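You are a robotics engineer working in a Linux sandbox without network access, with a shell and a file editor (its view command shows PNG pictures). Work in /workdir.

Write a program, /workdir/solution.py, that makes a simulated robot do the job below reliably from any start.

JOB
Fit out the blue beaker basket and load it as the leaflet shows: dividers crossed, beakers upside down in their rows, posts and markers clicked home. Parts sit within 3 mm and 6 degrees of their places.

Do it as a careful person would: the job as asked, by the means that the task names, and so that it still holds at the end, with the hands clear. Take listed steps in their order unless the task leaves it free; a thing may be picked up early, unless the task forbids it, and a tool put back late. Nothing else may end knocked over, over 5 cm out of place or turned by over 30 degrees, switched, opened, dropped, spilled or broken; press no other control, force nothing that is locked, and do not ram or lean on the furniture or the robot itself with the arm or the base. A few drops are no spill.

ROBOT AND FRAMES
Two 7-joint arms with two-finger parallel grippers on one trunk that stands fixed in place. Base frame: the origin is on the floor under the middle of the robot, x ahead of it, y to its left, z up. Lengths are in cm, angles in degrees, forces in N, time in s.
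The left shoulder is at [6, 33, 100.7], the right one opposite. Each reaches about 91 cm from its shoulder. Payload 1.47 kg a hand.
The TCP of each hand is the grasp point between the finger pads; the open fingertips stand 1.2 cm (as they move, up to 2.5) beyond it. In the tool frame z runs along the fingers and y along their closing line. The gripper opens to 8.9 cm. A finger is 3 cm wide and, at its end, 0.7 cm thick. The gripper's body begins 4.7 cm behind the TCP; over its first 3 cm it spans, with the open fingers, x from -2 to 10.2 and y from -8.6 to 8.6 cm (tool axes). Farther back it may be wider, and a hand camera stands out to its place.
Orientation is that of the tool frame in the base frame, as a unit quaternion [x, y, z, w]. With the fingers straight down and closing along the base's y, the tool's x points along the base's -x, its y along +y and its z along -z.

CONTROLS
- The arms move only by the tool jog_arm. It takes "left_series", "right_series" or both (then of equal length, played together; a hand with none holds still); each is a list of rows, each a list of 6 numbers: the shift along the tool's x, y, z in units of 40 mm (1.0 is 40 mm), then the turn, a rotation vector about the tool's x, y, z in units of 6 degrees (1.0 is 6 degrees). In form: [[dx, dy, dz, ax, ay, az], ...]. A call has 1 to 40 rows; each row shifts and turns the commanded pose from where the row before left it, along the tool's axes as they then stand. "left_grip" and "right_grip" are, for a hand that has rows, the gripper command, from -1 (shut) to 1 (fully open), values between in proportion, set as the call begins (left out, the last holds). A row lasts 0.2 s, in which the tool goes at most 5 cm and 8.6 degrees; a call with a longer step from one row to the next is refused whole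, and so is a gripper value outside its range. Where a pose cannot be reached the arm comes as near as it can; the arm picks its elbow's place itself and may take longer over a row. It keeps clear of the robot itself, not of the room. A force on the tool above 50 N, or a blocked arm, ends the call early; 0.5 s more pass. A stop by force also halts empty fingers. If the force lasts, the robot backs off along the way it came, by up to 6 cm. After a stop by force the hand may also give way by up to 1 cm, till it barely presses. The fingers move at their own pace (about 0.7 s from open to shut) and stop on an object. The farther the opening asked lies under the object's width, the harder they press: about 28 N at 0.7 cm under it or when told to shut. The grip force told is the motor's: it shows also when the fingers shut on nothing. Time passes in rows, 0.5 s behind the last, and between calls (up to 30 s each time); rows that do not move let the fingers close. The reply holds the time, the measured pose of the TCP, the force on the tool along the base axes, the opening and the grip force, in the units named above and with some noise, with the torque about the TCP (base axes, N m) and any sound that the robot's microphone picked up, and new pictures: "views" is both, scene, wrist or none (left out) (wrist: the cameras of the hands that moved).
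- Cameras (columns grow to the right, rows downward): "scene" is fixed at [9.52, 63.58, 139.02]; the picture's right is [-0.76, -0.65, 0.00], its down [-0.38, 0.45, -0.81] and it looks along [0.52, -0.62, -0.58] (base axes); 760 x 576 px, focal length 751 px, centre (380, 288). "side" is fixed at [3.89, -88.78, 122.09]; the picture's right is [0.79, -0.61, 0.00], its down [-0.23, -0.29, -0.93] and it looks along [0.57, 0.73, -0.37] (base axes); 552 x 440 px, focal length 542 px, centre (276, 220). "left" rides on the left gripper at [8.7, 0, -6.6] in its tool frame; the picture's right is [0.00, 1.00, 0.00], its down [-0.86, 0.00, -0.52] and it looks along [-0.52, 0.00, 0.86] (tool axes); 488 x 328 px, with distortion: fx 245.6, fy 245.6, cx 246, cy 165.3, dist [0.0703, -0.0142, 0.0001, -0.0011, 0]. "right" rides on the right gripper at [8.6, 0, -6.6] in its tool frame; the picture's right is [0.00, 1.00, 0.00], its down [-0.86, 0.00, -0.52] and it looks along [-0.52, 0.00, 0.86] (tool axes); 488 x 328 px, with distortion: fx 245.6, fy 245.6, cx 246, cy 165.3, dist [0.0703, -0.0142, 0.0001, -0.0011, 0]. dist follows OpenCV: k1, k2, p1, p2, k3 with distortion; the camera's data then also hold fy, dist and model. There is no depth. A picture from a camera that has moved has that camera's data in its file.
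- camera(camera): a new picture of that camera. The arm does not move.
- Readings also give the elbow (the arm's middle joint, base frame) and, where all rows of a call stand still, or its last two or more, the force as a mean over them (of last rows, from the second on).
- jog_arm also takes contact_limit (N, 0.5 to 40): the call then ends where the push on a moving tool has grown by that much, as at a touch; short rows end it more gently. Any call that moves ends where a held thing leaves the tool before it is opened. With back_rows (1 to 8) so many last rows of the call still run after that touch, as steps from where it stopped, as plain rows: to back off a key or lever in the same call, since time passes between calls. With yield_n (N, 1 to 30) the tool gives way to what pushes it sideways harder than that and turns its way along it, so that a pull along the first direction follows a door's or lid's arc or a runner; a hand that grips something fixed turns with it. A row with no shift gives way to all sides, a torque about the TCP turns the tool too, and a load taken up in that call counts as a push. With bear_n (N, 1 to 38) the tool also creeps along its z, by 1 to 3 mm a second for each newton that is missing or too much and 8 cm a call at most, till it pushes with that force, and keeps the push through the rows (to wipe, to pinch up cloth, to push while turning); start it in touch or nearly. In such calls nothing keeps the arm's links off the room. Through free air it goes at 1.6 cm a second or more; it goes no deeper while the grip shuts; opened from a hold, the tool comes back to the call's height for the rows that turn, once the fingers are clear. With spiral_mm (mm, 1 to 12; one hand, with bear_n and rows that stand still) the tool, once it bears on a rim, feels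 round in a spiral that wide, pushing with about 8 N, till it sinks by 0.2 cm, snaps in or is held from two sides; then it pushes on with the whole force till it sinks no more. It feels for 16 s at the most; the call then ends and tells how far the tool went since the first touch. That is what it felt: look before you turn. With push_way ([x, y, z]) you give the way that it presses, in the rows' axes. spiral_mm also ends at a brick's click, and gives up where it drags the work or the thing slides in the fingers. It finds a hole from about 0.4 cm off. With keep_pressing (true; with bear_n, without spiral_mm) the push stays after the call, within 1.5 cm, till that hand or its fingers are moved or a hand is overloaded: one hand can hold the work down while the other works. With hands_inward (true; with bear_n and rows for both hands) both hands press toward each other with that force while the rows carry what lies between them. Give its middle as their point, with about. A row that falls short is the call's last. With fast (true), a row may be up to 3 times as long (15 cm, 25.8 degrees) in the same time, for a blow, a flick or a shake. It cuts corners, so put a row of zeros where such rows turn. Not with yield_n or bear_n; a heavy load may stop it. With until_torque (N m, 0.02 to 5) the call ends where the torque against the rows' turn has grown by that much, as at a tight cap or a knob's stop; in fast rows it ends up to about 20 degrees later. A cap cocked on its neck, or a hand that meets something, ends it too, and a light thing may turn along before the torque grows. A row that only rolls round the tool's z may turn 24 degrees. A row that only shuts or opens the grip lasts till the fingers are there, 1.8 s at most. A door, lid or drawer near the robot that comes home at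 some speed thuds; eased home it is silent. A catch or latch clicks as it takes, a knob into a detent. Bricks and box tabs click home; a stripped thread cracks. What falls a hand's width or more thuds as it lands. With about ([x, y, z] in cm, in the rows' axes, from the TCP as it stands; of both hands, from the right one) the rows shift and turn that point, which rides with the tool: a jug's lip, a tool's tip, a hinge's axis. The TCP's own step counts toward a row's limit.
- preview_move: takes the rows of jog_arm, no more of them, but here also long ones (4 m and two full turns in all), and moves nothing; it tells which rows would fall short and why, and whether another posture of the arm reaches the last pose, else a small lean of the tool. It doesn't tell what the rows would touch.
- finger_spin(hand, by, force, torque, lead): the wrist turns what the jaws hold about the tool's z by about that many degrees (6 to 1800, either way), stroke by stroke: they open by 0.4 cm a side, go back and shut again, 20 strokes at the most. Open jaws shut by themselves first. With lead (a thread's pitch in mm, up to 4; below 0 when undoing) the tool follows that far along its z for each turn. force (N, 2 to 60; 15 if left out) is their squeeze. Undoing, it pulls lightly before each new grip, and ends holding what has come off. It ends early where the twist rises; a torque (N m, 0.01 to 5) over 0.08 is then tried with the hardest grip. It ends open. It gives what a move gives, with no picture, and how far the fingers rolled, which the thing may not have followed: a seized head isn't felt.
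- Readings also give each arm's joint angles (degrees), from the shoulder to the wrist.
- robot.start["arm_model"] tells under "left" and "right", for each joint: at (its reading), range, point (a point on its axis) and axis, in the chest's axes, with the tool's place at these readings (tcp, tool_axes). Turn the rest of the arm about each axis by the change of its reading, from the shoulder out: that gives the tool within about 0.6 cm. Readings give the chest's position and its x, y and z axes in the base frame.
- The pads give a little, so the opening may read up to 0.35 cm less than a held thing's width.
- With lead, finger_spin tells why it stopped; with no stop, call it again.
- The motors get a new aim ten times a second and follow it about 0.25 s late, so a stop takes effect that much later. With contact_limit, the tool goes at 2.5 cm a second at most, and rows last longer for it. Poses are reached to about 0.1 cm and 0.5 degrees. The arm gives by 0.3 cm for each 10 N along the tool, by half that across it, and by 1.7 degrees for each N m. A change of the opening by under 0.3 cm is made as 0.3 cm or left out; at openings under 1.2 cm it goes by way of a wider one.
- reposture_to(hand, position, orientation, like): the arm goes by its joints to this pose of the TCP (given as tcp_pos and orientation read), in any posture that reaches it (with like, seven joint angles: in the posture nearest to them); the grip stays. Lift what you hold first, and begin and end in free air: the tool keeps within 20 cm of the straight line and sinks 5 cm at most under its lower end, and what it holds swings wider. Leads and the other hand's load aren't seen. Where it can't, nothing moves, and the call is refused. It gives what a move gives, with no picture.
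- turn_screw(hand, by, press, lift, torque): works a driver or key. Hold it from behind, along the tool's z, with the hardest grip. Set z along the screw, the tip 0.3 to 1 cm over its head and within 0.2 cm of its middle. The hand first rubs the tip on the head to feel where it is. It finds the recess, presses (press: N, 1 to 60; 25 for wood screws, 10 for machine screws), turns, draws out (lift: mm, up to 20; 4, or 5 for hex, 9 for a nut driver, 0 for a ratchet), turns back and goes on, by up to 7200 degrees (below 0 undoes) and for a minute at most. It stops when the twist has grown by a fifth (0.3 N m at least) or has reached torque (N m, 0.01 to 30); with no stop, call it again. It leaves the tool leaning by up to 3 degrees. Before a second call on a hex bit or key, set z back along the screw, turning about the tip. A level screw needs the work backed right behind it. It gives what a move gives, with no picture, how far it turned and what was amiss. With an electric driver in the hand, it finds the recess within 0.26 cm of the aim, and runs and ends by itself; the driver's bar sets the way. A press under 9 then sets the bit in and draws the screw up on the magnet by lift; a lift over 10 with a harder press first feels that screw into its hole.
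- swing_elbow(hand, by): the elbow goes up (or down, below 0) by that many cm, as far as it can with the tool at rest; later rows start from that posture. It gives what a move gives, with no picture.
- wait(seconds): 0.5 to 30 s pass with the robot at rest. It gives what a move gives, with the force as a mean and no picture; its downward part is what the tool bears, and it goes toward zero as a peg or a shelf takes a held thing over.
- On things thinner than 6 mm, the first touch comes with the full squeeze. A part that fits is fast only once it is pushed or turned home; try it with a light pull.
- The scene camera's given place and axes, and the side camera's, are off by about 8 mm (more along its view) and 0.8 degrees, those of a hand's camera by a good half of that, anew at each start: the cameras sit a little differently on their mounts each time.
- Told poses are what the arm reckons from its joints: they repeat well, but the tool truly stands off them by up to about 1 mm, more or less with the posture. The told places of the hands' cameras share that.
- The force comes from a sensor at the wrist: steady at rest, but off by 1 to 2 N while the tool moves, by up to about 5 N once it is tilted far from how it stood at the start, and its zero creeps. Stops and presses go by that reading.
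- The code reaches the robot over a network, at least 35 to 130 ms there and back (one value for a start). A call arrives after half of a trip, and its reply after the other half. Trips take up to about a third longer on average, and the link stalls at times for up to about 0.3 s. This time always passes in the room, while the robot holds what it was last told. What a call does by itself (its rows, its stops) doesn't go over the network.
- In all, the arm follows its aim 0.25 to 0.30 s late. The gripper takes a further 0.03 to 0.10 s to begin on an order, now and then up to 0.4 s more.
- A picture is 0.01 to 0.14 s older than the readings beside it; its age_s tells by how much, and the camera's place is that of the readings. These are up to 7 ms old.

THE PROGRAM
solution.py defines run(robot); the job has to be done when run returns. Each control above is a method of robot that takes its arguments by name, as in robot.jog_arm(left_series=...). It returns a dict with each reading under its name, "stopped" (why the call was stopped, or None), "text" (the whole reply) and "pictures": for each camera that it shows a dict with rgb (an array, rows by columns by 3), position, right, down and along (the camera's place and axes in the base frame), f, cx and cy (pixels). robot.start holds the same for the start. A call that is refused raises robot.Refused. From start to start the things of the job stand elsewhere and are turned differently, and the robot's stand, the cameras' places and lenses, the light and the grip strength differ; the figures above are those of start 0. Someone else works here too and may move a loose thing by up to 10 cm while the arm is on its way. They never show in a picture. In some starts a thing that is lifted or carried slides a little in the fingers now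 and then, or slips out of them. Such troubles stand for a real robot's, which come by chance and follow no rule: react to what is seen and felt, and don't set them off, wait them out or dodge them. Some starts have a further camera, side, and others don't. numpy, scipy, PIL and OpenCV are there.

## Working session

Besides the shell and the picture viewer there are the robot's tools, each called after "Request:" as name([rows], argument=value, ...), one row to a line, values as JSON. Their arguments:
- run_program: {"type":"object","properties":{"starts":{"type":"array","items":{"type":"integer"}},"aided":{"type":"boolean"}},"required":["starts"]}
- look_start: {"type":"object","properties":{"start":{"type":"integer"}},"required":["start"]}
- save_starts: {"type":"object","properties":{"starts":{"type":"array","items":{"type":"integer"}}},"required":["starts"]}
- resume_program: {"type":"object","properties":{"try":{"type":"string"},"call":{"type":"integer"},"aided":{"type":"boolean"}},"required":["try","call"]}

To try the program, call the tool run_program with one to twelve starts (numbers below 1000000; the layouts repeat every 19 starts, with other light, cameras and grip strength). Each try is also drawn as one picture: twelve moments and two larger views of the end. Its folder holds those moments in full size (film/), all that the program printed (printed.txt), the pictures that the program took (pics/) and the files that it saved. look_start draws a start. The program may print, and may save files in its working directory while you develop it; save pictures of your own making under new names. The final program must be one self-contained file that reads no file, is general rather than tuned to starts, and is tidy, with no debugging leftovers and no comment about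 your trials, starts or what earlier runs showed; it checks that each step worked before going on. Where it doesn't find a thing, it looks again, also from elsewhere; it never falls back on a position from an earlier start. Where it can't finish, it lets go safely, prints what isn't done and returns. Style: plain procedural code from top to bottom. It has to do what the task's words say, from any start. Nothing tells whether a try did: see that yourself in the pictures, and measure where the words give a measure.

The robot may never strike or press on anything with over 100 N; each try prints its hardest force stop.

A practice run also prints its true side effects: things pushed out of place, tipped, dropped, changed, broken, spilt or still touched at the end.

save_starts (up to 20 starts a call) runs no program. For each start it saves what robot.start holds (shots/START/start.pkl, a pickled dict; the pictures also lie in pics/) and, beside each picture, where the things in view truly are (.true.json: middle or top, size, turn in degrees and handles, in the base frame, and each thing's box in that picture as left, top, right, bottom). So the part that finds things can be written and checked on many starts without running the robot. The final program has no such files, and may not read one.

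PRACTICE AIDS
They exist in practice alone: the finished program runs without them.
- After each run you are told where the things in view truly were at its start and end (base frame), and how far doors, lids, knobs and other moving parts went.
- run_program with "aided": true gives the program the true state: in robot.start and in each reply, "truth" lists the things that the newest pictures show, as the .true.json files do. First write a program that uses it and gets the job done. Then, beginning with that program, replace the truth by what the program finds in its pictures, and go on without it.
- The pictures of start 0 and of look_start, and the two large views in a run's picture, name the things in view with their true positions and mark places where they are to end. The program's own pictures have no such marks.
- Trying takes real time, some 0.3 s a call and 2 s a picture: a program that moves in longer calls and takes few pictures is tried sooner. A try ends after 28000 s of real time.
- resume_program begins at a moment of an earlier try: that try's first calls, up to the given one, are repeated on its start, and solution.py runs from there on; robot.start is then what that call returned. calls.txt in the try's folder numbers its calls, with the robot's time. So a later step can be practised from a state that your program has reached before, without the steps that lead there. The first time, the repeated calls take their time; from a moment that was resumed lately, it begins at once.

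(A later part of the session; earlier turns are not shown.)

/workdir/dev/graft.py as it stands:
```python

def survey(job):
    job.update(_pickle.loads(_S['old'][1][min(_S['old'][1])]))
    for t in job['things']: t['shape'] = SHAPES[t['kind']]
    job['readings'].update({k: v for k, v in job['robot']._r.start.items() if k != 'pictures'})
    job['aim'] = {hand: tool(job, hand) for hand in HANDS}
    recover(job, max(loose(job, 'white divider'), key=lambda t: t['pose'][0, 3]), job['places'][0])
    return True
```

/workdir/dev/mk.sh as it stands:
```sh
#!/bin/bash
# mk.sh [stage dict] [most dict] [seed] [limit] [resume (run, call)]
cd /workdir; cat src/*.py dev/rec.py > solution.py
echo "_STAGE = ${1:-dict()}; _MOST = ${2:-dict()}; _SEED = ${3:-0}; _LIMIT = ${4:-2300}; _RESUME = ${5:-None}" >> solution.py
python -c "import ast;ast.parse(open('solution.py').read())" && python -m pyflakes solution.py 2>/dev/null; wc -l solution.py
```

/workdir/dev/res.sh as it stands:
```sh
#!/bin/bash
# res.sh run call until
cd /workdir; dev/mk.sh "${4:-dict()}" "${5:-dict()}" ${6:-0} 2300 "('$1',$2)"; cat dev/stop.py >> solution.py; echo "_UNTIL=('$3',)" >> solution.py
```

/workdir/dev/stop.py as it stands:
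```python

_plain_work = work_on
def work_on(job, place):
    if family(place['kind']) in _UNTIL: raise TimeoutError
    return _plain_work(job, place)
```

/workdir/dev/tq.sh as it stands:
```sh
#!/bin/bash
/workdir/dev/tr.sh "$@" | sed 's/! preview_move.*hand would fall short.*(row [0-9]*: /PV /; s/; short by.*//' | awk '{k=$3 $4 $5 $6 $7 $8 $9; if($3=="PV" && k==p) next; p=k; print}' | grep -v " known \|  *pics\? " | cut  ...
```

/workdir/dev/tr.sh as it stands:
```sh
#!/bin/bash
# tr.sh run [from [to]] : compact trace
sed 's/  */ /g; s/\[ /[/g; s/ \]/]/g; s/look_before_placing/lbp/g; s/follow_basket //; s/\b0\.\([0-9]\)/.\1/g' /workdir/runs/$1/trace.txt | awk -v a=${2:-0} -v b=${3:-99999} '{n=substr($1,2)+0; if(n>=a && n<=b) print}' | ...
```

```bash
cd /workdir; dev/res.sh 036_start170 43 beaker; cat dev/graft.py >> solution.py; cat dev/rec.py
```

```text
2371 solution.py


# ---- development wrapper
import pickle as _pickle, time as _time, sys as _sys, traceback as _tb
np.set_printoptions(suppress=True, linewidth=250, precision=2)
_LOG = []; _S = {'n': 0, 'job': None, 'truth': None, 'clock': 0, 'all': {}}; _SNAPS = []
_TR = open('trace.txt', 'w'); _print = print
def _t(*a): _print('[%d %.0fs]' % (_S['n'], _S['clock']), *a, file=_TR, flush=True)
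def print(*a): _t('SAY', *a); _print(*a) if 'one' in a[0] or 'fitted' in a[0] or not _STAGE else None
class _Rec:
    def __init__(self, robot):
        self._r = robot; self.start = robot.start; self.Refused = robot.Refused
    def __getattr__(self, name):
        fn = getattr(self._r, name)
        def call(**kw):
            try:
                r = fn(**kw)
            except self.Refused as e:
                _t('   REFUSED', name, e); raise
            _S['n'] += 1
            _S['clock'] = r.get('clock', _S['clock'])
            if r.get('pictures'): _S['truth'] = r.get('truth')
            _LOG.append((name, kw, {k: v for k, v in r.items() if k != 'pictures'}))
            odd = {k: v for k, v in r.items() if v is not None and not k.startswith(('left_', 'right_', 'chest', 'pictures', 'truth', 'text', 'right joints', 'left joints', 'clock', 'every row', 'stopped in', 'taken', 'stops so far'))}
            if 'as much as was asked' in str(odd.get('stopped')): odd.pop('stopped')
            if 'stopped' in odd: odd['stopped'] = odd['stopped'].split('hand): ')[-1].split('; the commanded')[0]
            if odd: _t('   !', name, {k: str(v)[:170] for k, v in odd.items()})
            if _time.time() - _S['w'] > _LIMIT: raise TimeoutError
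            return r
        return call
def _wrap(name, after, before=None):
    fn = globals()[name]
    def w(*a, **k):
        pre = before(*a, **k) if before else None
        r = fn(*a, **k); after(r, pre, _sys._getframe(1).f_code.co_name, *a, **k); return r
    globals()[name] = w
def _truths():
    seen = []
    for e in _SNAPS[:-9:-1]:
        seen += e['truth'] or []
        if e['who'] != 'look_about': break
    return seen
def _true(thing):
    k = {'basket': 'beaker basket', 'post': 'stacking post'}.get(thing['kind'], thing['kind'])
    c = [t for t in _truths() if t['name'] == k]
    if not c: return ''
    m = apply(thing['pose'], (-0.35, 0, 2.2) if k == 'beaker basket' else (0, 0, HEIGHT[thing['kind']] / 2))
    t = min(c, key=lambda t: np.linalg.norm(m - t['centre']))
    return 'T %s tilt %s/%.0f' % (m - t['centre'], t['tilt'], 180 - lean(thing['pose']) if 'beaker' in thing['kind'] else lean(thing['pose'])) if np.linalg.norm(m - t['centre']) < 3.5 or k != 'stacking post' else ''
def _fit(r, pre, who, thing, pictures, things, spread, reaches=None, frame=None):
    if who in ('basket_in', '<listcomp>', 'search_upright', 'find_scenery', 'search_fallen', 'measure_basket', 'seat_camera', 'look_before_placing', 'check_known', 'marker_mark'): _S['q'] = r; return
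    f = shift(*apply(pre, middle(thing))) if frame is None else frame
    _t('  fit', who, thing['kind'], 'q %.2f' % r, as_step(inverse(f) @ thing['pose'] @ inverse(pre) @ f), _true(thing))
_wrap('fit', _fit, lambda thing, *a, **k: thing['pose'])
_wrap('body_likeness', lambda r, p, who, thing, *a: _t('  known', thing['kind'], 'q %.2f b %.2f' % (_S['q'], r), position(thing).round(1), _true(thing)) if who == 'check_known' else None)
_wrap('quality', lambda r, p, who, *a: _t('  rim %.2f' % r) if who == 'follow_basket' and r < 0.55 else None)
_wrap('calibrate', lambda r, *a: _t('calibrate', r[0][:3, 3], round(heading(r[0]), 2), 'mismatch %.1f' % r[1]))
_wrap('search_upright', lambda r, p, who, job, kind, pics, n, *a: _t('upright', kind, n, *[t['pose'][:3, 3].round(1) for t in r]))
def _fallen(r, p, who, job, kind, pics, near, radius):
    _t('fallen', kind, 'pics', [p_['index'] for p_ in pics], 'near', near.round(1), radius)
    for m, t in r[:3]: _t('     %.2f' % m, position(t).round(1), t['pose'][:3, 2], _true(t))
_wrap('search_fallen', _fallen)
_wrap('slots_shown', lambda r, p, who, thing, *a: _t('  openings %.2f' % r, thing['pose'][:3, 2]))
_wrap('settle', lambda r, p, who, thing, *a: _t('  settled', position(thing), thing['pose'][:3, 2], _true(thing)))
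_wrap('forget', lambda r, p, who, job, thing: _t(' FORGET', who, thing['kind'], position(thing).round(1)))
def _desc(r):
    g = r['grip']['pose']; s = r['start'] @ g; e = r.get('end', r['start']) @ g
    return '%s %s tilt %d->%d yaw %d->%d w %.1f cost %.1f(%.1f) from %s to %s' % (r['thing']['kind'], r['hand'], 180 - lean(s), 180 - lean(e), round(heading(s)), round(heading(e)), r['grip']['width'], r['cost'], r['grip']['cost'], position(r['thing']).round(1), r['end'][:3, 3].round(1) if 'end' in r else 'relay')
def _glide(r, p, who, job, hand, poses, *a, **k):
    e = as_step(tool(job, hand) @ inverse(poses[-1])); e[:3] = tool(job, hand)[:3, 3] - poses[-1][:3, 3]
    if r or np.abs(e[:3]).max() > 0.35 or who in ('lead', 'click_home', 'shove'):
        _t('  glide', who, hand[0], k.get('contact_limit', ''), 'STOP' if r else '', 'err', e[:3], 'F', force(job, hand), 'w', opening(job, hand))
_plain_glide = glide
def glide(job, hand, poses, step=3.0, **k):
    d = _S.get('drop')
    if d is not None and job['held'][hand] is not None and not k and step == 3.0:
        rows = rows_through(job['aim'][hand], poses, step, 7.0)
        if d < len(rows):
            if d > 0: jog(job, hand, rows[:d])
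            w = opening(job, hand) + 1.5
            jog(job, hand, rows[d:d + 2], **{hand + '_grip': min(1, 2 * w / FULL_OPEN - 1)})
            set_fingers(job, hand, 0)
            job['aim'][hand] = tool(job, hand); _S['drop'] = None
            _t('STAGED DROP', job['held'][hand]['kind'], position(job['held'][hand]).round(1))
            return 'the held thing left the tool'
        _S['drop'] -= len(rows)
    return _plain_glide(job, hand, poses, step, **k)
_wrap('glide', _glide)
for _n in ('seat_beaker', 'seat_divider', 'click_home'):
    _wrap(_n, lambda r, p, who, job, hand, goal, n: _t(' SEAT', r, 'off', job['held'][hand]['pose'][:3, 3] - goal[:3, 3], 'F', force(job, hand), job['heard'].replace('None', '').split()[-2:]))
_plain_click = click_home
def click_home(job, hand, goal, attempt):
    if attempt == 0 and _S['rng'].random() < _STAGE.get('weak', 0):
        w = opening(job, hand) - _S['rng'].uniform(0.22, 0.34)
        set_fingers(job, hand, w); _t('STAGED WEAK', w, opening(job, hand), job['readings'][hand + '_grasp_force'])
    return _plain_click(job, hand, goal, attempt)
_wrap('overhang', lambda r, *a: _t('  overhang %.2f' % r))
_wrap('travel', lambda r, p, who, job, hand, goal: _t('  travel', who, hand, r[-60:], goal[:3, 3]) if r else None)
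_wrap('go_and_face', lambda r, p, who, job, hand, *a: _t('  NO VIEW', hand, a) if not r else None)
_wrap('set_fingers', lambda r, p, who, job, hand, w: _t('  grip', hand[0], r, job['readings'][hand + '_grasp_force']) if w == 0 else None)
def _before_take(job, plan):
    _t('TAKE', _desc(plan)); k = plan['thing']['kind']; _S['drop'] = None
    n = _S['all'].get(family(k), 0)
    if _S['rng'].random() < _STAGE.get(family(k), 0) and n < _MOST.get(family(k), 2) and 'fallen' not in plan['thing']:
        _S['drop'] = int(_S['rng'].integers(0, _STAGE.get('rows', 7 if k in MARKERS else 17))); _S['all'][family(k)] = n + 1
_wrap('take', lambda r, *a: _t(' TROUBLE take', r) if r else None, _before_take)
_wrap('plan_shove', lambda r, p, who, job, thing: _t(' SHOVE', r and (r['hand'], round(r['cost'], 1), r['path'][0][:3, 3], r['path'][-1][:3, 3], round(180 - lean(r['path'][0])))))
for _n in ('put', 'hand_over', 'set_down', 'press_home', 'shove'):
    _wrap(_n, lambda r, p, who, *a, n=_n: _t(' TROUBLE' if r else ' done', n, r))
_wrap('plan_pass', lambda r, p, who, job, hand, thing, held, w, f, twice: _t(' PASS', twice, r and (round(r[0], 1), held[:3, 3], r[1]['pose'][:3, 3])) if who == '<genexpr>' else None)
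def _snap(r, p, who, job, camera):
    _S['job'] = job; r['index'] = len(_SNAPS)
    _SNAPS.append({'n': _S['n'], 'who': who, 'camera': camera, 'truth': _S['truth'], 'picture': {k: (np.clip(v + .5, 0, 255).astype(np.uint8) if k == 'raw' else v) for k, v in r.items() if k not in ('rgb', 'own')},
                   'width': {h: opening(job, h) for h in HANDS}, 'tools': {h: tool(job, h) for h in HANDS}, 'mount': dict(job['mount']), 'balance': dict(job['balance']),
                   'things': [(t['kind'], t['pose'], any(t is h for h in job['held'].values()), any(t is q['thing'] for q in job['places']), t.get('fallen')) for t in job['things'] if t['kind'] != 'blanket']})
    if who != 'look_about': _t('  pic', len(_SNAPS) - 1, camera, who)
_wrap('snap', _snap)
_wrap('look_about', lambda r, p, who, *a: _t('  pics', who, [q['index'] for q in r]))
def _judge():
    T = _truths(); B = [t for t in T if t['name'] == 'beaker basket']
    if not B: return
    B = shift(*B[0]['centre'][:2], B[0]['foot_top_z'][0]) @ turn('z', B[0]['yaw'] + 90) @ shift(0.35); out = []
    for p in places()[:17]:
        c = [t for t in T if t['name'] == p['kind'].replace('post', 'stacking post')]
        g = apply(B @ p['pose'], (0, 0, HEIGHT[p['kind']] / 2)); e = min([np.linalg.norm(g - t['centre']) for t in c] + [99])
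        out.append('-' if e > 3 else '%d' % round(e * 10))
    _t('ERR mm', *out); _print('err mm', ''.join(o if len(o) == 1 else '(%s)' % o for o in out))
_JOBS = {}
def _keep(job, place):
    slim = {k: v for k, v in job.items() if k not in ('robot', 'stances', 'readings')}
    shapes = [(t, t.pop('shape')) for t in job['things']]
    _JOBS[_S['n']] = _pickle.dumps(slim)
    for t, s in shapes: t['shape'] = s
    _t('WORK', place['kind'], place['tries'])
_wrap('work_on', lambda *a: None, _keep)
_plain_survey = survey
def survey(job):
    if not _RESUME: return _plain_survey(job)
    job.update(_pickle.loads(_S['old'][1][_RESUME[1]]))
    for t in job['things']: t['shape'] = SHAPES[t['kind']]
    return True
_run = run
def run(robot):
    t, _S['w'] = _time.process_time(), _time.time()
    rec = _Rec(robot)
    if _RESUME:
        _S['old'] = _pickle.load(open('/workdir/runs/%s/jobs.pkl' % _RESUME[0], 'rb')); _S['n'] = _RESUME[1]
        old_log = _pickle.load(open('/workdir/runs/%s/log.pkl' % _RESUME[0], 'rb'))[1][:_RESUME[1]]; _LOG.extend(old_log)
        rec.start = dict(_S['old'][0])
        for e in old_log: rec.start.update({k: v for k, v in e[2].items() if k != 'pictures'})
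    _S['rng'] = np.random.default_rng(int(rec.start['pictures']['scene']['rgb'].sum()) + _SEED)
    try:
        _run(rec)
        _judge()
    except Exception:
        _t(_tb.format_exc()); _print("halted" if _tb.format_exc().endswith("TimeoutError\n") else _tb.format_exc()[-400:])
    finally:
        _print('cpu', round(_time.process_time() - t), 'real', round(_time.time() - _S['w']), 'pics', len(_SNAPS))
        _pickle.dump((rec.start, _LOG, _SNAPS), open('log.pkl', 'wb'))
        _pickle.dump((rec.start, _JOBS), open('jobs.pkl', 'wb'))
```

Request:
resume_program(try="035_start170", call=64, aided=true)

```text
start 170: the program ran to its end; ended at 579 s after 220 calls; force stops 0; side effects: none; picture: runs/038_start170/film.png
truly, at the start (base frame, cm): beaker basket middle [40.8, -4.2, 76.2], turned -90.0 degrees; yellow divider middle [40.8, -39.5, 77.3], turned -84.0 degrees; white divider middle [36.8, -39.9, 77.3], turned -84.0 degrees; yellow divider middle [32.8, -40.3, 77.3], turned -84.0 degrees; white divider middle [28.8, -40.7, 77.3], turned -84.0 degrees; red beaker middle [49.5, 24.4, 79.2], turned 90.0 degrees; red beaker middle [40.3, 32.9, 79.2], turned 90.0 degrees; red beaker middle [58.7, 15.9, 79.2], turned 90.0 degrees; white beaker middle [40.3, 15.9, 78.7], turned 90.0 degrees; white beaker middle [58.7, 32.9, 78.7], turned 90.0 degrees; white beaker middle [49.5, 32.9, 78.7], turned 90.0 degrees; steel beaker middle [58.7, 24.4, 78.2], turned 90.0 degrees; steel beaker middle [49.5, 15.9, 78.2], turned 90.0 degrees; steel beaker middle [40.3, 24.4, 78.2], turned 90.0 degrees; stacking post middle [27.7, 34.5, 79.1], turned 90.0 degrees; stacking post middle [27.7, 30.3, 79.1], turned 90.0 degrees
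truly, at the end (base frame, cm): beaker basket middle [40.7, -4.2, 76.2], turned -90.0 degrees; yellow divider middle [41.0, -8.1, 77.2], turned 0.0 degrees; white divider middle [45.0, -4.2, 77.2], turned 90.0 degrees; yellow divider middle [41.0, -0.1, 77.2], turned 0.0 degrees; white divider middle [37.0, -4.1, 77.2], turned -90.0 degrees; red beaker middle [49.5, 24.4, 79.2], turned 90.0 degrees; red beaker middle [40.3, 32.9, 79.2], turned 90.0 degrees; red beaker middle [58.7, 15.9, 79.2], turned 90.0 degrees; white beaker middle [40.3, 15.9, 78.7], turned 90.0 degrees; white beaker middle [58.7, 32.9, 78.7], turned 90.0 degrees; white beaker middle [49.5, 32.9, 78.7], turned 90.0 degrees; steel beaker middle [58.7, 24.4, 78.2], turned 90.0 degrees; steel beaker middle [49.5, 15.9, 78.2], turned 90.0 degrees; steel beaker middle [40.3, 24.4, 78.2], turned 90.0 degrees; stacking post middle [27.7, 34.5, 79.1], turned 90.0 degrees; stacking post middle [27.7, 30.3, 79.1], turned 90.0 degrees
white divider: pushed along to free its end
halted
cpu 69 real 469 pics 37
```

```bash
cd /workdir; dev/tq.sh 038_start170 | head -90
```

```text
[43 0s] FORGET recover white divider [36.8 -39.9 77.4]
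[57 153s] fit basket q .90 [0. -.03 0. 0. 0. .01] T [.03 .01 -0.] tilt 0/0
[57 153s] fit basket q .90 [0. -0. 0. 0. 0. 0.] T [.03 .01 -0.] tilt 0/0
[68 177s] FORGET check_known white beaker [58.6 32.8 78.7]
[68 177s] upright white beaker 1
[68 177s] upright white divider 1
[68 177s] .72 [35.9 -39.9 76.7] [-.99 -.09 -.04] T [-.03 .03 .2] tilt 90/92
[68 177s] .72 [35.9 -39.9 76.7] [-.99 -.09 -.04] T [-.03 .03 .2] tilt 90/92
[68 177s] .71 [35.9 -39.9 76.7] [-.99 -.09 -.04] T [-.03 .03 .19] tilt 90/92
[79 208s] .73 [35.9 -39.9 76.7] [-1. -.09 .01] T [.01 .03 .17] tilt 90/89
[79 208s] .73 [35.9 -39.9 76.7] [-1. -.09 .01] T [.01 .03 .17] tilt 90/89
[79 208s] .73 [35.9 -39.9 76.7] [-1. -.09 .01] T [.01 .03 .17] tilt 90/89
[79 208s] openings 12.19 [-1. -.09 .01]
[79 208s] openings -3.29 [1. .09 -.01]
[79 208s] settled [35.91 -39.87 76.67] [-1. -.09 .01] T [.01 .03 .17] tilt 90/89
[79 208s] .18 [57. 29.2 82.1] [-.17 -.76 .63] T [-1.69 -3.74 3.37] tilt 180/129
[79 208s] .18 [57.1 29.7 81.6] [-.04 .63 -.77] T [-1.63 -3.17 2.87] tilt 180/39
[79 208s] .16 [57. 29.5 81.4] [-.03 .7 -.72] T [-1.65 -3.37 2.69] tilt 180/44
[92 243s] .52 [58.7 32.9 78.7] [-0. -0. 1.] T [.01 -.04 .05] tilt 180/180
[92 243s] .52 [58.7 32.9 78.7] [-0. -0. 1.] T [.01 -.04 .05] tilt 180/180
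[92 243s] .52 [58.7 32.9 78.7] [-0. -0. 1.] T [.01 -.04 .05] tilt 180/180
[92 243s] settled [58.71 32.86 78.75] [-0. -0. 1.] T [.01 -.04 .05] tilt 180/180
[92 243s] WORK white divider 2
[92 243s] SHOVE ('right', np.float64(4.8), array([36.67, -55.1 , 78.24]), array([35.99, -47.93, 78.24]), 10)
[95 266s] grip r .0 22.7
[99 274s] glide shove r 4 err [-.06 .03 -.05] F [.3 -.1 .2] w .0
[100 280s] glide shove r 6 err [-.01 .06 -.06] F [-.2 -.4 .3] w .0
[101 284s] glide shove r err [-.07 .03 -.03] F [0. -.2 -.1] w .0
[101 284s] TROUBLE shove pushed along to free its end
[101 284s] SAY white divider: pushed along to free its end
[101 284s] FORGET recover white divider [35.9 -39.9 76.7]
[117 313s] fit basket q .88 [-.01 -.01 0. 0. 0. .04] T [.02 0. -0.] tilt 0/0
[117 313s] fit basket q .88 [-0. 0. 0. 0. 0. -0.] T [.02 0. -0.] tilt 0/0
[128 337s] upright white divider 1
[128 337s] .72 [35.7 -35.5 76.3] [1. .08 -.02] T [-.01 0. .08] tilt 90/91
[128 337s] .72 [35.7 -35.5 76.3] [1. .08 -.02] T [-.01 0. .08] tilt 90/91
[128 337s] .72 [35.7 -35.5 76.3] [1. .08 -.02] T [-.01 0. .08] tilt 90/91
[139 367s] .75 [35.7 -35.5 76.3] [-1. -.08 .01] T [.01 .02 .07] tilt 90/89
[139 367s] .75 [35.7 -35.5 76.3] [-1. -.08 .01] T [.01 .02 .07] tilt 90/89
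[139 367s] .75 [35.7 -35.5 76.3] [-1. -.08 .01] T [.01 .02 .07] tilt 90/89
[139 367s] openings 12.19 [-1. -.08 .01]
[139 367s] openings -3.26 [1. .08 -.01]
[139 367s] settled [35.71 -35.48 76.27] [-1. -.08 .01] T [.01 .02 .07] tilt 90/89
[139 367s] WORK white divider 3
[139 367s] TAKE white divider right tilt 13->13 yaw -86->-86 w 5.4 cost 2.9(.8) from [35.7 -35.5 76.3] to relay
[145 390s] fit take white divider q .82 [-0. -0. .03 -.21 -.21 -.28] T [0. .02 .1] tilt 90/90
[147 396s] grip r 5.35 28.0
[148 398s] PASS False (np.float64(.0), array([-10.27, .49, 2.7]), array([-0. , 0. , 3.75]))
[158 413s] fit measure_in_hand white divider q .26 [.64 -.02 -.59 -.16 .5 -.38] T [-.91 -.02 .25] tilt 45/45
[158 413s] fit measure_in_hand white divider q .91 [.05 -0. .23 0. .98 -.02] T [-.13 .04 .08] tilt 45/45
[160 419s] grip l .32 25.1
[164 426s] done hand_over None
[168 431s] fit basket q .89 [-.02 .03 0. 0. 0. -.13] T [0. .03 -0.] tilt 0/0
[171 438s] fit measure_in_hand white divider q .92 [-.07 .03 .01 .08 -.02 .09] T [-.08 .04 .12] tilt 0/0
[172 439s] glide lead l 4 err [-.16 .09 .02] F [0. .5 -.4] w .27
[173 442s] glide lead l 4 err [-.12 .06 .06] F [.4 .2 .1] w .27
[174 443s] glide lead l 4 err [-.15 .05 .05] F [.1 .2 -.4] w .27
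[175 445s] glide lead l 4 err [-.19 .02 .03] F [.3 -1.3 -1.1] w .27
[176 446s] glide lead l 4 err [-.12 .15 .02] F [1.9 .5 .1] w .32
[177 449s] glide lead l 7 err [-.21 .05 .07] F [.7 .6 -.4] w .32
[178 451s] glide lead l 5 STOP err [-.18 .06 .59] F [.2 .7 .5] w .32
[178 451s] SEAT True off [-.2 .16 .09] F [.2 .7 .5] []
[180 454s] done put None
[180 454s] WORK white divider 1
[180 454s] TAKE white divider right tilt 4->4 yaw -84->-91 w .3 cost 1.8(.0) from [28.9 -40.9 77.4] to [37.2 -4.1 74.5]
[190 467s] fit take white divider q .90 [.02 -0. 0. 0. 0. -.05] T [.05 -.17 .07] tilt 0/0
[192 472s] grip r .27 24.9
[198 480s] fit basket q .86 [-.19 .15 0. 0. 0. .08] T [-.08 -.01 -0.] tilt 0/0
[201 481s] fit measure_in_hand white divider q .69 [-.14 -.01 -.05 -.11 .16 -.03] T [-.04 .07 .08] tilt 0/0
[202 482s] glide lead r 4 err [-.02 .02 -.02] F [-.3 -.2 -.1] w .27
[203 484s] glide lead r 4 err [.04 -.01 -.07] F [0. -.1 .1] w .27
[204 486s] glide lead r 4 err [.07 .02 -.04] F [.3 -.5 -.2] w .27
[205 487s] glide lead r 4 err [.03 .1 -.07] F [-.3 1.7 .1] w .27
[206 489s] glide lead r 4 err [.02 -.01 -.1] F [-.2 -.4 .1] w .27
[207 491s] glide lead r 7 err [.02 .01 -.1] F [-.4 -.8 .2] w .27
[208 494s] glide lead r 5 STOP err [.03 .06 .54] F [.1 -.6 .6] w .27
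[208 494s] SEAT True off [.03 -.04 .04] F [.1 -.6 .6] []
[210 496s] done put None
[210 496s] WORK yellow divider 1
[210 496s] TAKE yellow divider right tilt 0->0 yaw -84->0 w .3 cost .6(.0) from [40.9 -39.5 77.4] to [40.9 -8. 74.5]
[221 516s] fit take yellow divider q .92 [-.07 .1 0. 0. 0. -.24] T [-.05 .08 .07] tilt 0/0
[223 521s] grip r .27 25.4
[229 530s] fit basket q .87 [.03 -.16 0. 0. 0. .04] T [-.06 .03 -0.] tilt 0/0
[232 531s] fit measure_in_hand yellow divider q .90 [.1 0. -0. .02 -.09 .08] T [.05 .02 .05] tilt 0/0
[233 533s] glide lead r 4 err [.05 .08 -.04] F [-.2 -.3 -.3] w .27
[234 539s] glide lead r 7 err [.04 .08 -.1] F [-.2 0. .1] w .27
[235 541s] glide lead r 5 STOP err [.07 .07 .56] F [0. -.4 .3] w .27
[235 541s] SEAT True off [.08 .06 .06] F [0. -.4 .3] []
[237 543s] done put None
[237 543s] WORK yellow divider 1
```

View /workdir/runs/038_start170/film.png

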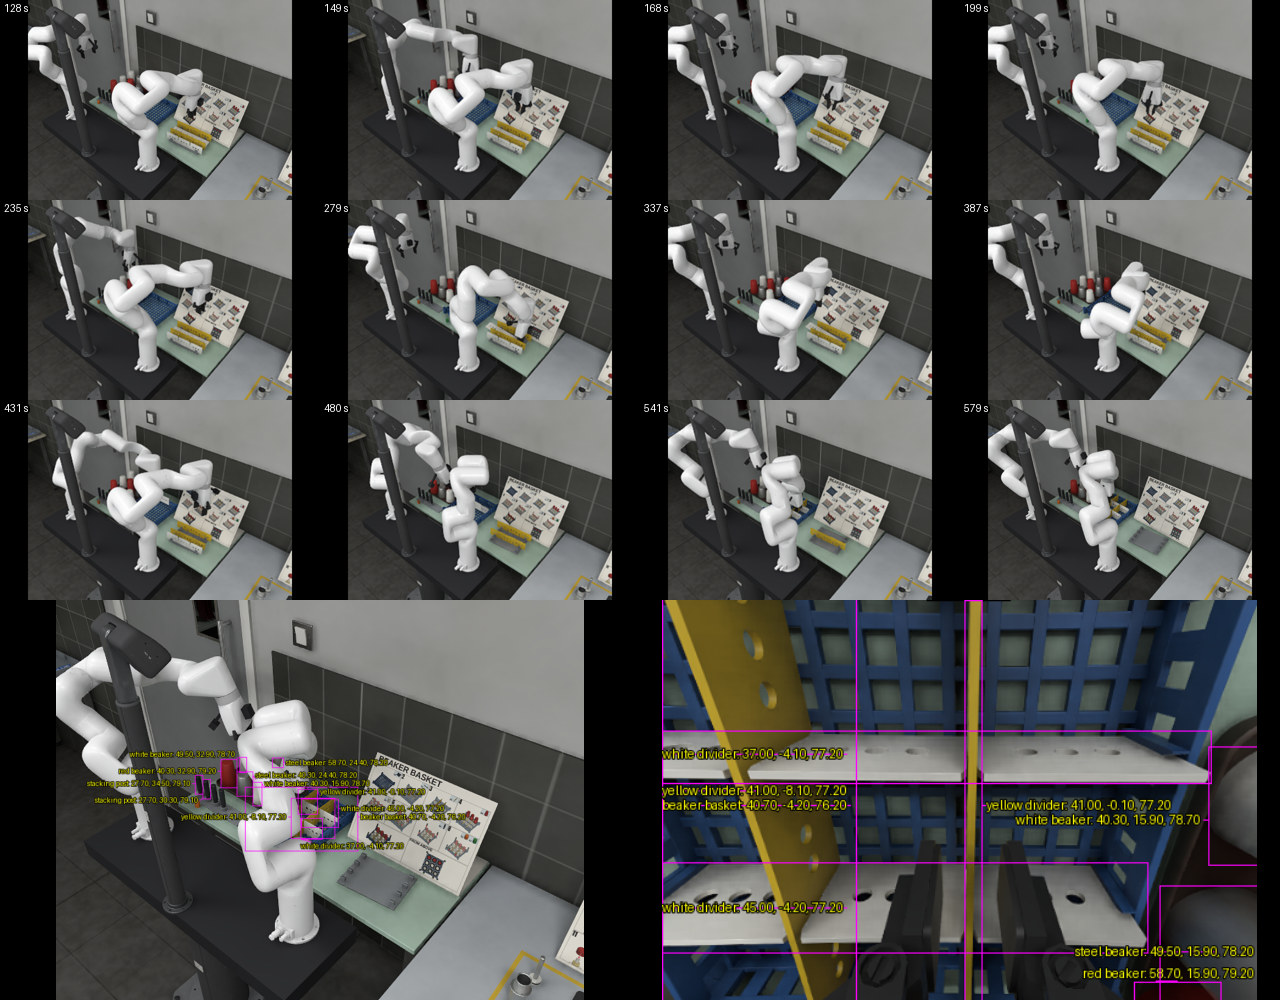

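```bash
cd /workdir; dev/mk.sh "dict(divider=0.6,rows=4)" "dict(divider=2)" 1; cat dev/stop.py >> solution.py; echo "_UNTIL=('beaker',)" >> solution.py
```

```text
2371 solution.py
```

Request:
run_program(starts=[134,135,136,137,138,139,140,141], aided=true)

```text
start 134: the program ran to its end; ended at 1009 s after 496 calls; force stops 0; side effects: none; picture: runs/039_start134/film.png
truly, at the start (base frame, cm): beaker basket middle [56.8, 0.0, 76.2], turned -90.0 degrees; yellow divider middle [52.8, -33.5, 77.3], turned -75.0 degrees; white divider middle [48.9, -34.5, 77.3], turned -75.0 degrees; yellow divider middle [45.1, -35.6, 77.3], turned -75.0 degrees; white divider middle [41.2, -36.6, 77.3], turned -75.0 degrees; red beaker middle [61.6, 28.8, 79.2], turned 88.0 degrees; red beaker middle [52.6, 37.6, 79.2], turned 88.0 degrees; red beaker middle [70.5, 20.1, 79.2], turned 88.0 degrees; white beaker middle [52.1, 20.6, 78.7], turned 88.0 degrees; white beaker middle [71.0, 37.1, 78.7], turned 88.0 degrees; white beaker middle [61.8, 37.3, 78.7], turned 88.0 degrees; steel beaker middle [70.8, 28.6, 78.2], turned 88.0 degrees; steel beaker middle [61.3, 20.3, 78.2], turned 88.0 degrees; steel beaker middle [52.4, 29.1, 78.2], turned 88.0 degrees; stacking post middle [42.7, 39.5, 79.1], turned 90.0 degrees; stacking post middle [42.7, 35.3, 79.1], turned 90.0 degrees
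truly, at the end (base frame, cm): beaker basket middle [56.8, -0.5, 76.2], turned -89.0 degrees; yellow divider middle [57.1, 3.5, 77.2], turned 1.0 degrees; white divider middle [53.2, -0.5, 77.2], turned -89.0 degrees; yellow divider middle [57.3, -4.5, 77.2], turned 1.0 degrees; white divider middle [61.2, -0.4, 77.2], turned -89.0 degrees; red beaker middle [61.6, 28.8, 79.2], turned 88.0 degrees; red beaker middle [52.6, 37.6, 79.2], turned 88.0 degrees; red beaker middle [70.5, 20.1, 79.2], turned 88.0 degrees; white beaker middle [52.1, 20.6, 78.7], turned 88.0 degrees; white beaker middle [71.0, 37.1, 78.7], turned 88.0 degrees; white beaker middle [61.8, 37.3, 78.7], turned 88.0 degrees; steel beaker middle [70.8, 28.6, 78.2], turned 88.0 degrees; steel beaker middle [61.3, 20.3, 78.2], turned 88.0 degrees; steel beaker middle [52.4, 29.1, 78.2], turned 88.0 degrees; stacking post middle [42.7, 39.5, 79.1], turned 90.0 degrees; stacking post middle [42.7, 35.3, 79.1], turned 90.0 degrees
white divider: the fingers didn't close on it alone
white divider: the fingers didn't close on it alone
halted
cpu 168 real 1622 pics 92

start 135: the program ran to its end; ended at 798 s after 439 calls; force stops 0; side effects: none; picture: runs/039_start135/film.png
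truly, at the start (base frame, cm): beaker basket middle [56.8, 5.0, 76.2], turned -90.0 degrees; yellow divider middle [56.2, -31.9, 77.3], turned -90.0 degrees; white divider middle [52.2, -31.9, 77.3], turned -90.0 degrees; yellow divider middle [48.2, -31.9, 77.3], turned -90.0 degrees; white divider middle [44.2, -31.9, 77.3], turned -90.0 degrees; red beaker middle [62.6, 34.5, 79.2], turned 90.0 degrees; red beaker middle [53.4, 43.0, 79.2], turned 90.0 degrees; red beaker middle [71.8, 26.0, 79.2], turned 90.0 degrees; white beaker middle [53.4, 26.0, 78.7], turned 90.0 degrees; white beaker middle [71.8, 43.0, 78.7], turned 90.0 degrees; white beaker middle [62.6, 43.0, 78.7], turned 90.0 degrees; steel beaker middle [71.8, 34.5, 78.2], turned 90.0 degrees; steel beaker middle [62.6, 26.0, 78.2], turned 90.0 degrees; steel beaker middle [53.4, 34.5, 78.2], turned 90.0 degrees; stacking post middle [44.0, 45.0, 79.1], turned 91.0 degrees; stacking post middle [44.1, 40.8, 79.1], turned 91.0 degrees
truly, at the end (base frame, cm): beaker basket middle [57.0, 5.0, 76.2], turned -90.0 degrees; yellow divider middle [57.3, 1.1, 77.2], turned 0.0 degrees; white divider middle [53.3, 5.1, 77.2], turned -90.0 degrees; yellow divider middle [57.4, 9.1, 77.2], turned -180.0 degrees; white divider middle [61.3, 5.1, 77.2], turned -90.0 degrees; red beaker middle [62.6, 34.5, 79.2], turned 90.0 degrees; red beaker middle [53.4, 43.0, 79.2], turned 90.0 degrees; red beaker middle [71.8, 26.0, 79.2], turned 90.0 degrees; white beaker middle [53.4, 26.0, 78.7], turned 90.0 degrees; white beaker middle [71.8, 43.0, 78.7], turned 90.0 degrees; white beaker middle [62.6, 43.0, 78.7], turned 90.0 degrees; steel beaker middle [71.8, 34.5, 78.2], turned 90.0 degrees; steel beaker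 middle [62.6, 26.0, 78.2], turned 90.0 degrees; steel beaker middle [53.4, 34.5, 78.2], turned 90.0 degrees; stacking post middle [44.0, 45.0, 79.1], turned 91.0 degrees; stacking post middle [44.1, 40.8, 79.1], turned 91.0 degrees
halted
cpu 110 real 1209 pics 78

start 136: the program ran to its end; ended at 1737 s after 914 calls; force stops 1, the hardest at 64 N; side effects: yellow divider on the floor; picture: runs/039_start136/film.png
truly, at the start (base frame, cm): beaker basket middle [51.8, 5.0, 76.2], turned -90.0 degrees; yellow divider middle [47.3, -25.1, 77.3], turned -81.0 degrees; white divider middle [43.4, -25.7, 77.3], turned -81.0 degrees; yellow divider middle [39.4, -26.3, 77.3], turned -81.0 degrees; white divider middle [35.5, -26.9, 77.3], turned -81.0 degrees; red beaker middle [57.6, 34.5, 79.2], turned 90.0 degrees; red beaker middle [48.4, 43.0, 79.2], turned 90.0 degrees; red beaker middle [66.8, 26.0, 79.2], turned 90.0 degrees; white beaker middle [48.4, 26.0, 78.7], turned 90.0 degrees; white beaker middle [66.8, 43.0, 78.7], turned 90.0 degrees; white beaker middle [57.6, 43.0, 78.7], turned 90.0 degrees; steel beaker middle [66.8, 34.5, 78.2], turned 90.0 degrees; steel beaker middle [57.6, 26.0, 78.2], turned 90.0 degrees; steel beaker middle [48.4, 34.5, 78.2], turned 90.0 degrees; stacking post middle [39.0, 44.6, 79.1], turned 87.0 degrees; stacking post middle [38.8, 40.4, 79.1], turned 87.0 degrees
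truly, at the end (base frame, cm): beaker basket middle [52.0, 5.2, 76.2], turned -91.0 degrees; yellow divider middle [52.2, 1.2, 77.2], turned -1.0 degrees; white divider middle [56.3, 5.1, 77.2], turned -91.0 degrees; yellow divider middle [14.4, -26.7, 0.1], turned -122.0 degrees; white divider middle [48.3, 5.2, 77.2], turned -91.0 degrees; red beaker middle [57.6, 34.5, 79.2], turned 90.0 degrees; red beaker middle [48.4, 43.0, 79.2], turned 90.0 degrees; red beaker middle [66.8, 26.0, 79.2], turned 90.0 degrees; white beaker middle [48.4, 26.0, 78.7], turned 90.0 degrees; white beaker middle [66.8, 43.0, 78.7], turned 90.0 degrees; white beaker middle [57.6, 43.0, 78.7], turned 90.0 degrees; steel beaker middle [66.8, 34.5, 78.2], turned 90.0 degrees; steel beaker middle [57.6, 26.0, 78.2], turned 90.0 degrees; steel beaker middle [48.4, 34.5, 78.2], turned 90.0 degrees; stacking post middle [39.0, 44.6, 79.1], turned 87.0 degrees; stacking post middle [38.8, 40.4, 79.1], turned 87.0 degrees
halted
cpu 236 real 2304 pics 181

start 137: the program ran to its end; ended at 556 s after 312 calls; force stops 0; side effects: none; picture: runs/039_start137/film.png
truly, at the start (base frame, cm): beaker basket middle [51.8, 5.0, 76.2], turned -90.0 degrees; yellow divider middle [47.1, -26.9, 77.3], turned -89.0 degrees; white divider middle [43.1, -26.9, 77.3], turned -89.0 degrees; yellow divider middle [39.1, -27.0, 77.3], turned -89.0 degrees; white divider middle [35.1, -27.0, 77.3], turned -89.0 degrees; red beaker middle [57.1, 34.2, 79.2], turned 92.0 degrees; red beaker middle [47.5, 42.3, 79.2], turned 92.0 degrees; red beaker middle [66.6, 26.1, 79.2], turned 92.0 degrees; white beaker middle [48.3, 25.3, 78.7], turned 92.0 degrees; white beaker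 middle [65.9, 43.1, 78.7], turned 92.0 degrees; white beaker middle [56.7, 42.7, 78.7], turned 92.0 degrees; steel beaker middle [66.3, 34.6, 78.2], turned 92.0 degrees; steel beaker middle [57.4, 25.7, 78.2], turned 92.0 degrees; steel beaker middle [47.9, 33.8, 78.2], turned 92.0 degrees; stacking post middle [37.7, 44.5, 79.1], turned 90.0 degrees; stacking post middle [37.7, 40.3, 79.1], turned 90.0 degrees
truly, at the end (base frame, cm): beaker basket middle [51.8, 5.0, 76.2], turned -90.0 degrees; yellow divider middle [52.2, 1.0, 77.2], turned 0.0 degrees; white divider middle [56.1, 5.0, 77.2], turned -90.0 degrees; yellow divider middle [52.1, 9.0, 77.2], turned 0.0 degrees; white divider middle [48.1, 4.9, 77.2], turned -90.0 degrees; red beaker middle [57.1, 34.2, 79.2], turned 92.0 degrees; red beaker middle [47.5, 42.3, 79.2], turned 92.0 degrees; red beaker middle [66.6, 26.1, 79.2], turned 92.0 degrees; white beaker middle [48.3, 25.3, 78.7], turned 92.0 degrees; white beaker middle [65.9, 43.1, 78.7], turned 92.0 degrees; white beaker middle [56.7, 42.7, 78.7], turned 92.0 degrees; steel beaker middle [66.3, 34.6, 78.2], turned 92.0 degrees; steel beaker middle [57.4, 25.7, 78.2], turned 92.0 degrees; steel beaker middle [47.9, 33.8, 78.2], turned 92.0 degrees; stacking post middle [37.7, 44.5, 79.1], turned 90.0 degrees; stacking post middle [37.7, 40.3, 79.1], turned 90.0 degrees
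halted
cpu 60 real 889 pics 52

start 138: the program ran to its end; ended at 484 s after 293 calls; force stops 0; side effects: none; picture: runs/039_start138/film.png
truly, at the start (base frame, cm): beaker basket middle [55.3, -9.6, 76.2], turned -89.0 degrees; yellow divider middle [53.7, -44.1, 77.3], turned -75.0 degrees; white divider middle [49.8, -45.1, 77.3], turned -75.0 degrees; yellow divider middle [46.0, -46.1, 77.3], turned -75.0 degrees; white divider middle [42.1, -47.1, 77.3], turned -75.0 degrees; red beaker middle [62.7, 19.4, 79.2], turned 90.0 degrees; red beaker middle [53.5, 27.8, 79.2], turned 90.0 degrees; red beaker middle [72.0, 10.9, 79.2], turned 90.0 degrees; white beaker middle [53.6, 10.8, 78.7], turned 90.0 degrees; white beaker middle [71.9, 27.9, 78.7], turned 90.0 degrees; white beaker middle [62.7, 27.9, 78.7], turned 90.0 degrees; steel beaker middle [71.9, 19.4, 78.2], turned 90.0 degrees; steel beaker middle [62.8, 10.9, 78.2], turned 90.0 degrees; steel beaker middle [53.5, 19.3, 78.2], turned 90.0 degrees; stacking post middle [43.4, 29.5, 79.1], turned 88.0 degrees; stacking post middle [43.3, 25.3, 79.1], turned 88.0 degrees
truly, at the end (base frame, cm): beaker basket middle [55.3, -10.5, 76.2], turned -88.0 degrees; yellow divider middle [55.8, -14.5, 77.2], turned 2.0 degrees; white divider middle [59.7, -10.3, 77.2], turned -88.0 degrees; yellow divider middle [55.5, -6.5, 77.2], turned 2.0 degrees; white divider middle [51.7, -10.7, 77.2], turned -88.0 degrees; red beaker middle [62.7, 19.4, 79.2], turned 90.0 degrees; red beaker middle [53.5, 27.8, 79.2], turned 90.0 degrees; red beaker middle [72.0, 10.9, 79.2], turned 90.0 degrees; white beaker middle [53.6, 10.8, 78.7], turned 90.0 degrees; white beaker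 middle [71.9, 27.9, 78.7], turned 90.0 degrees; white beaker middle [62.7, 27.9, 78.7], turned 90.0 degrees; steel beaker middle [71.9, 19.4, 78.2], turned 90.0 degrees; steel beaker middle [62.8, 10.9, 78.2], turned 90.0 degrees; steel beaker middle [53.5, 19.3, 78.2], turned 90.0 degrees; stacking post middle [43.4, 29.5, 79.1], turned 88.0 degrees; stacking post middle [43.3, 25.3, 79.1], turned 88.0 degrees
halted
cpu 47 real 786 pics 45

start 139: the program ran to its end; ended at 429 s after 260 calls; force stops 0; side effects: none; picture: runs/039_start139/film.png
truly, at the start (base frame, cm): beaker basket middle [53.0, 0.9, 76.2], turned -90.0 degrees; yellow divider middle [50.2, -36.7, 77.3], turned -86.0 degrees; white divider middle [46.2, -37.0, 77.3], turned -86.0 degrees; yellow divider middle [42.2, -37.3, 77.3], turned -86.0 degrees; white divider middle [38.2, -37.7, 77.3], turned -86.0 degrees; red beaker middle [57.6, 29.5, 79.2], turned 90.0 degrees; red beaker middle [48.4, 38.0, 79.2], turned 90.0 degrees; red beaker middle [66.8, 21.0, 79.2], turned 90.0 degrees; white beaker middle [48.4, 21.0, 78.7], turned 90.0 degrees; white beaker middle [66.8, 38.0, 78.7], turned 90.0 degrees; white beaker middle [57.6, 38.0, 78.7], turned 90.0 degrees; steel beaker middle [66.8, 29.5, 78.2], turned 90.0 degrees; steel beaker middle [57.6, 21.0, 78.2], turned 90.0 degrees; steel beaker middle [48.4, 29.5, 78.2], turned 90.0 degrees; stacking post middle [38.4, 40.6, 79.1], turned 85.0 degrees; stacking post middle [38.0, 36.4, 79.1], turned 85.0 degrees
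truly, at the end (base frame, cm): beaker basket middle [53.1, 0.6, 76.2], turned -90.0 degrees; yellow divider middle [53.4, -3.3, 77.2], turned 0.0 degrees; white divider middle [57.5, 0.6, 77.2], turned -90.0 degrees; yellow divider middle [53.5, 4.6, 77.2], turned 0.0 degrees; white divider middle [49.5, 0.6, 77.2], turned -90.0 degrees; red beaker middle [57.6, 29.5, 79.2], turned 90.0 degrees; red beaker middle [48.4, 38.0, 79.2], turned 90.0 degrees; red beaker middle [66.8, 21.0, 79.2], turned 90.0 degrees; white beaker middle [48.4, 21.0, 78.7], turned 90.0 degrees; white beaker middle [66.8, 38.0, 78.7], turned 90.0 degrees; white beaker middle [57.6, 38.0, 78.7], turned 90.0 degrees; steel beaker middle [66.8, 29.5, 78.2], turned 90.0 degrees; steel beaker middle [57.6, 21.0, 78.2], turned 90.0 degrees; steel beaker middle [48.4, 29.5, 78.2], turned 90.0 degrees; stacking post middle [38.4, 40.6, 79.1], turned 85.0 degrees; stacking post middle [38.0, 36.4, 79.1], turned 85.0 degrees
halted
cpu 47 real 739 pics 41

start 140: the program ran to its end; ended at 256 s after 155 calls; force stops 0; side effects: none; picture: runs/039_start140/film.png
truly, at the start (base frame, cm): beaker basket middle [61.8, 5.0, 76.2], turned -90.0 degrees; yellow divider middle [59.0, -31.0, 77.3], turned -89.0 degrees; white divider middle [55.0, -31.1, 77.3], turned -89.0 degrees; yellow divider middle [51.0, -31.2, 77.3], turned -89.0 degrees; white divider middle [47.0, -31.3, 77.3], turned -89.0 degrees; red beaker middle [68.4, 34.9, 79.2], turned 91.0 degrees; red beaker middle [59.1, 43.3, 79.2], turned 91.0 degrees; red beaker middle [77.6, 26.5, 79.2], turned 91.0 degrees; white beaker middle [59.2, 26.3, 78.7], turned 91.0 degrees; white beaker middle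 [77.5, 43.5, 78.7], turned 91.0 degrees; white beaker middle [68.3, 43.4, 78.7], turned 91.0 degrees; steel beaker middle [77.6, 35.0, 78.2], turned 91.0 degrees; steel beaker middle [68.4, 26.4, 78.2], turned 91.0 degrees; steel beaker middle [59.2, 34.8, 78.2], turned 91.0 degrees; stacking post middle [48.8, 43.6, 79.1], turned 89.0 degrees; stacking post middle [48.8, 39.4, 79.1], turned 89.0 degrees
truly, at the end (base frame, cm): beaker basket middle [61.9, 5.0, 76.2], turned -90.0 degrees; yellow divider middle [62.2, 1.1, 77.2], turned 0.0 degrees; white divider middle [58.2, 5.0, 77.2], turned -90.0 degrees; yellow divider middle [62.2, 9.0, 77.2], turned 0.0 degrees; white divider middle [66.2, 5.1, 77.2], turned -90.0 degrees; red beaker middle [68.4, 34.9, 79.2], turned 91.0 degrees; red beaker middle [59.1, 43.3, 79.2], turned 91.0 degrees; red beaker middle [77.6, 26.5, 79.2], turned 91.0 degrees; white beaker middle [59.2, 26.3, 78.7], turned 91.0 degrees; white beaker middle [77.5, 43.5, 78.7], turned 91.0 degrees; white beaker middle [68.3, 43.4, 78.7], turned 91.0 degrees; steel beaker middle [77.6, 35.0, 78.2], turned 91.0 degrees; steel beaker middle [68.4, 26.4, 78.2], turned 91.0 degrees; steel beaker middle [59.2, 34.8, 78.2], turned 91.0 degrees; stacking post middle [48.8, 43.6, 79.1], turned 89.0 degrees; stacking post middle [48.8, 39.4, 79.1], turned 89.0 degrees
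halted
cpu 35 real 435 pics 23

start 141: the program ran to its end; ended at 243 s after 152 calls; force stops 0; side effects: none; picture: runs/039_start141/film.png
truly, at the start (base frame, cm): beaker basket middle [51.8, 5.0, 76.2], turned -90.0 degrees; yellow divider middle [49.0, -23.8, 77.3], turned -88.0 degrees; white divider middle [45.0, -23.9, 77.3], turned -88.0 degrees; yellow divider middle [41.0, -24.0, 77.3], turned -88.0 degrees; white divider middle [37.0, -24.1, 77.3], turned -88.0 degrees; red beaker middle [57.8, 34.4, 79.2], turned 90.0 degrees; red beaker middle [48.6, 42.9, 79.2], turned 90.0 degrees; red beaker middle [67.0, 25.9, 79.2], turned 90.0 degrees; white beaker middle [48.6, 25.9, 78.7], turned 90.0 degrees; white beaker middle [67.0, 42.9, 78.7], turned 90.0 degrees; white beaker middle [57.8, 42.9, 78.7], turned 90.0 degrees; steel beaker middle [67.0, 34.4, 78.2], turned 90.0 degrees; steel beaker middle [57.8, 25.9, 78.2], turned 90.0 degrees; steel beaker middle [48.6, 34.4, 78.2], turned 90.0 degrees; stacking post middle [37.7, 44.9, 79.1], turned 88.0 degrees; stacking post middle [37.5, 40.7, 79.1], turned 88.0 degrees
truly, at the end (base frame, cm): beaker basket middle [51.9, 5.1, 76.2], turned -90.0 degrees; yellow divider middle [52.2, 1.2, 77.2], turned 0.0 degrees; white divider middle [56.2, 5.1, 77.2], turned -90.0 degrees; yellow divider middle [52.2, 9.1, 77.2], turned 0.0 degrees; white divider middle [48.2, 5.1, 77.2], turned -90.0 degrees; red beaker middle [57.8, 34.4, 79.2], turned 90.0 degrees; red beaker middle [48.6, 42.9, 79.2], turned 90.0 degrees; red beaker middle [67.0, 25.9, 79.2], turned 90.0 degrees; white beaker middle [48.6, 25.9, 78.7], turned 90.0 degrees; white beaker middle [67.0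, 42.9, 78.7], turned 90.0 degrees; white beaker middle [57.8, 42.9, 78.7], turned 90.0 degrees; steel beaker middle [67.0, 34.4, 78.2], turned 90.0 degrees; steel beaker middle [57.8, 25.9, 78.2], turned 90.0 degrees; steel beaker middle [48.6, 34.4, 78.2], turned 90.0 degrees; stacking post middle [37.7, 44.9, 79.1], turned 88.0 degrees; stacking post middle [37.5, 40.7, 79.1], turned 88.0 degrees
halted
cpu 33 real 449 pics 23
```

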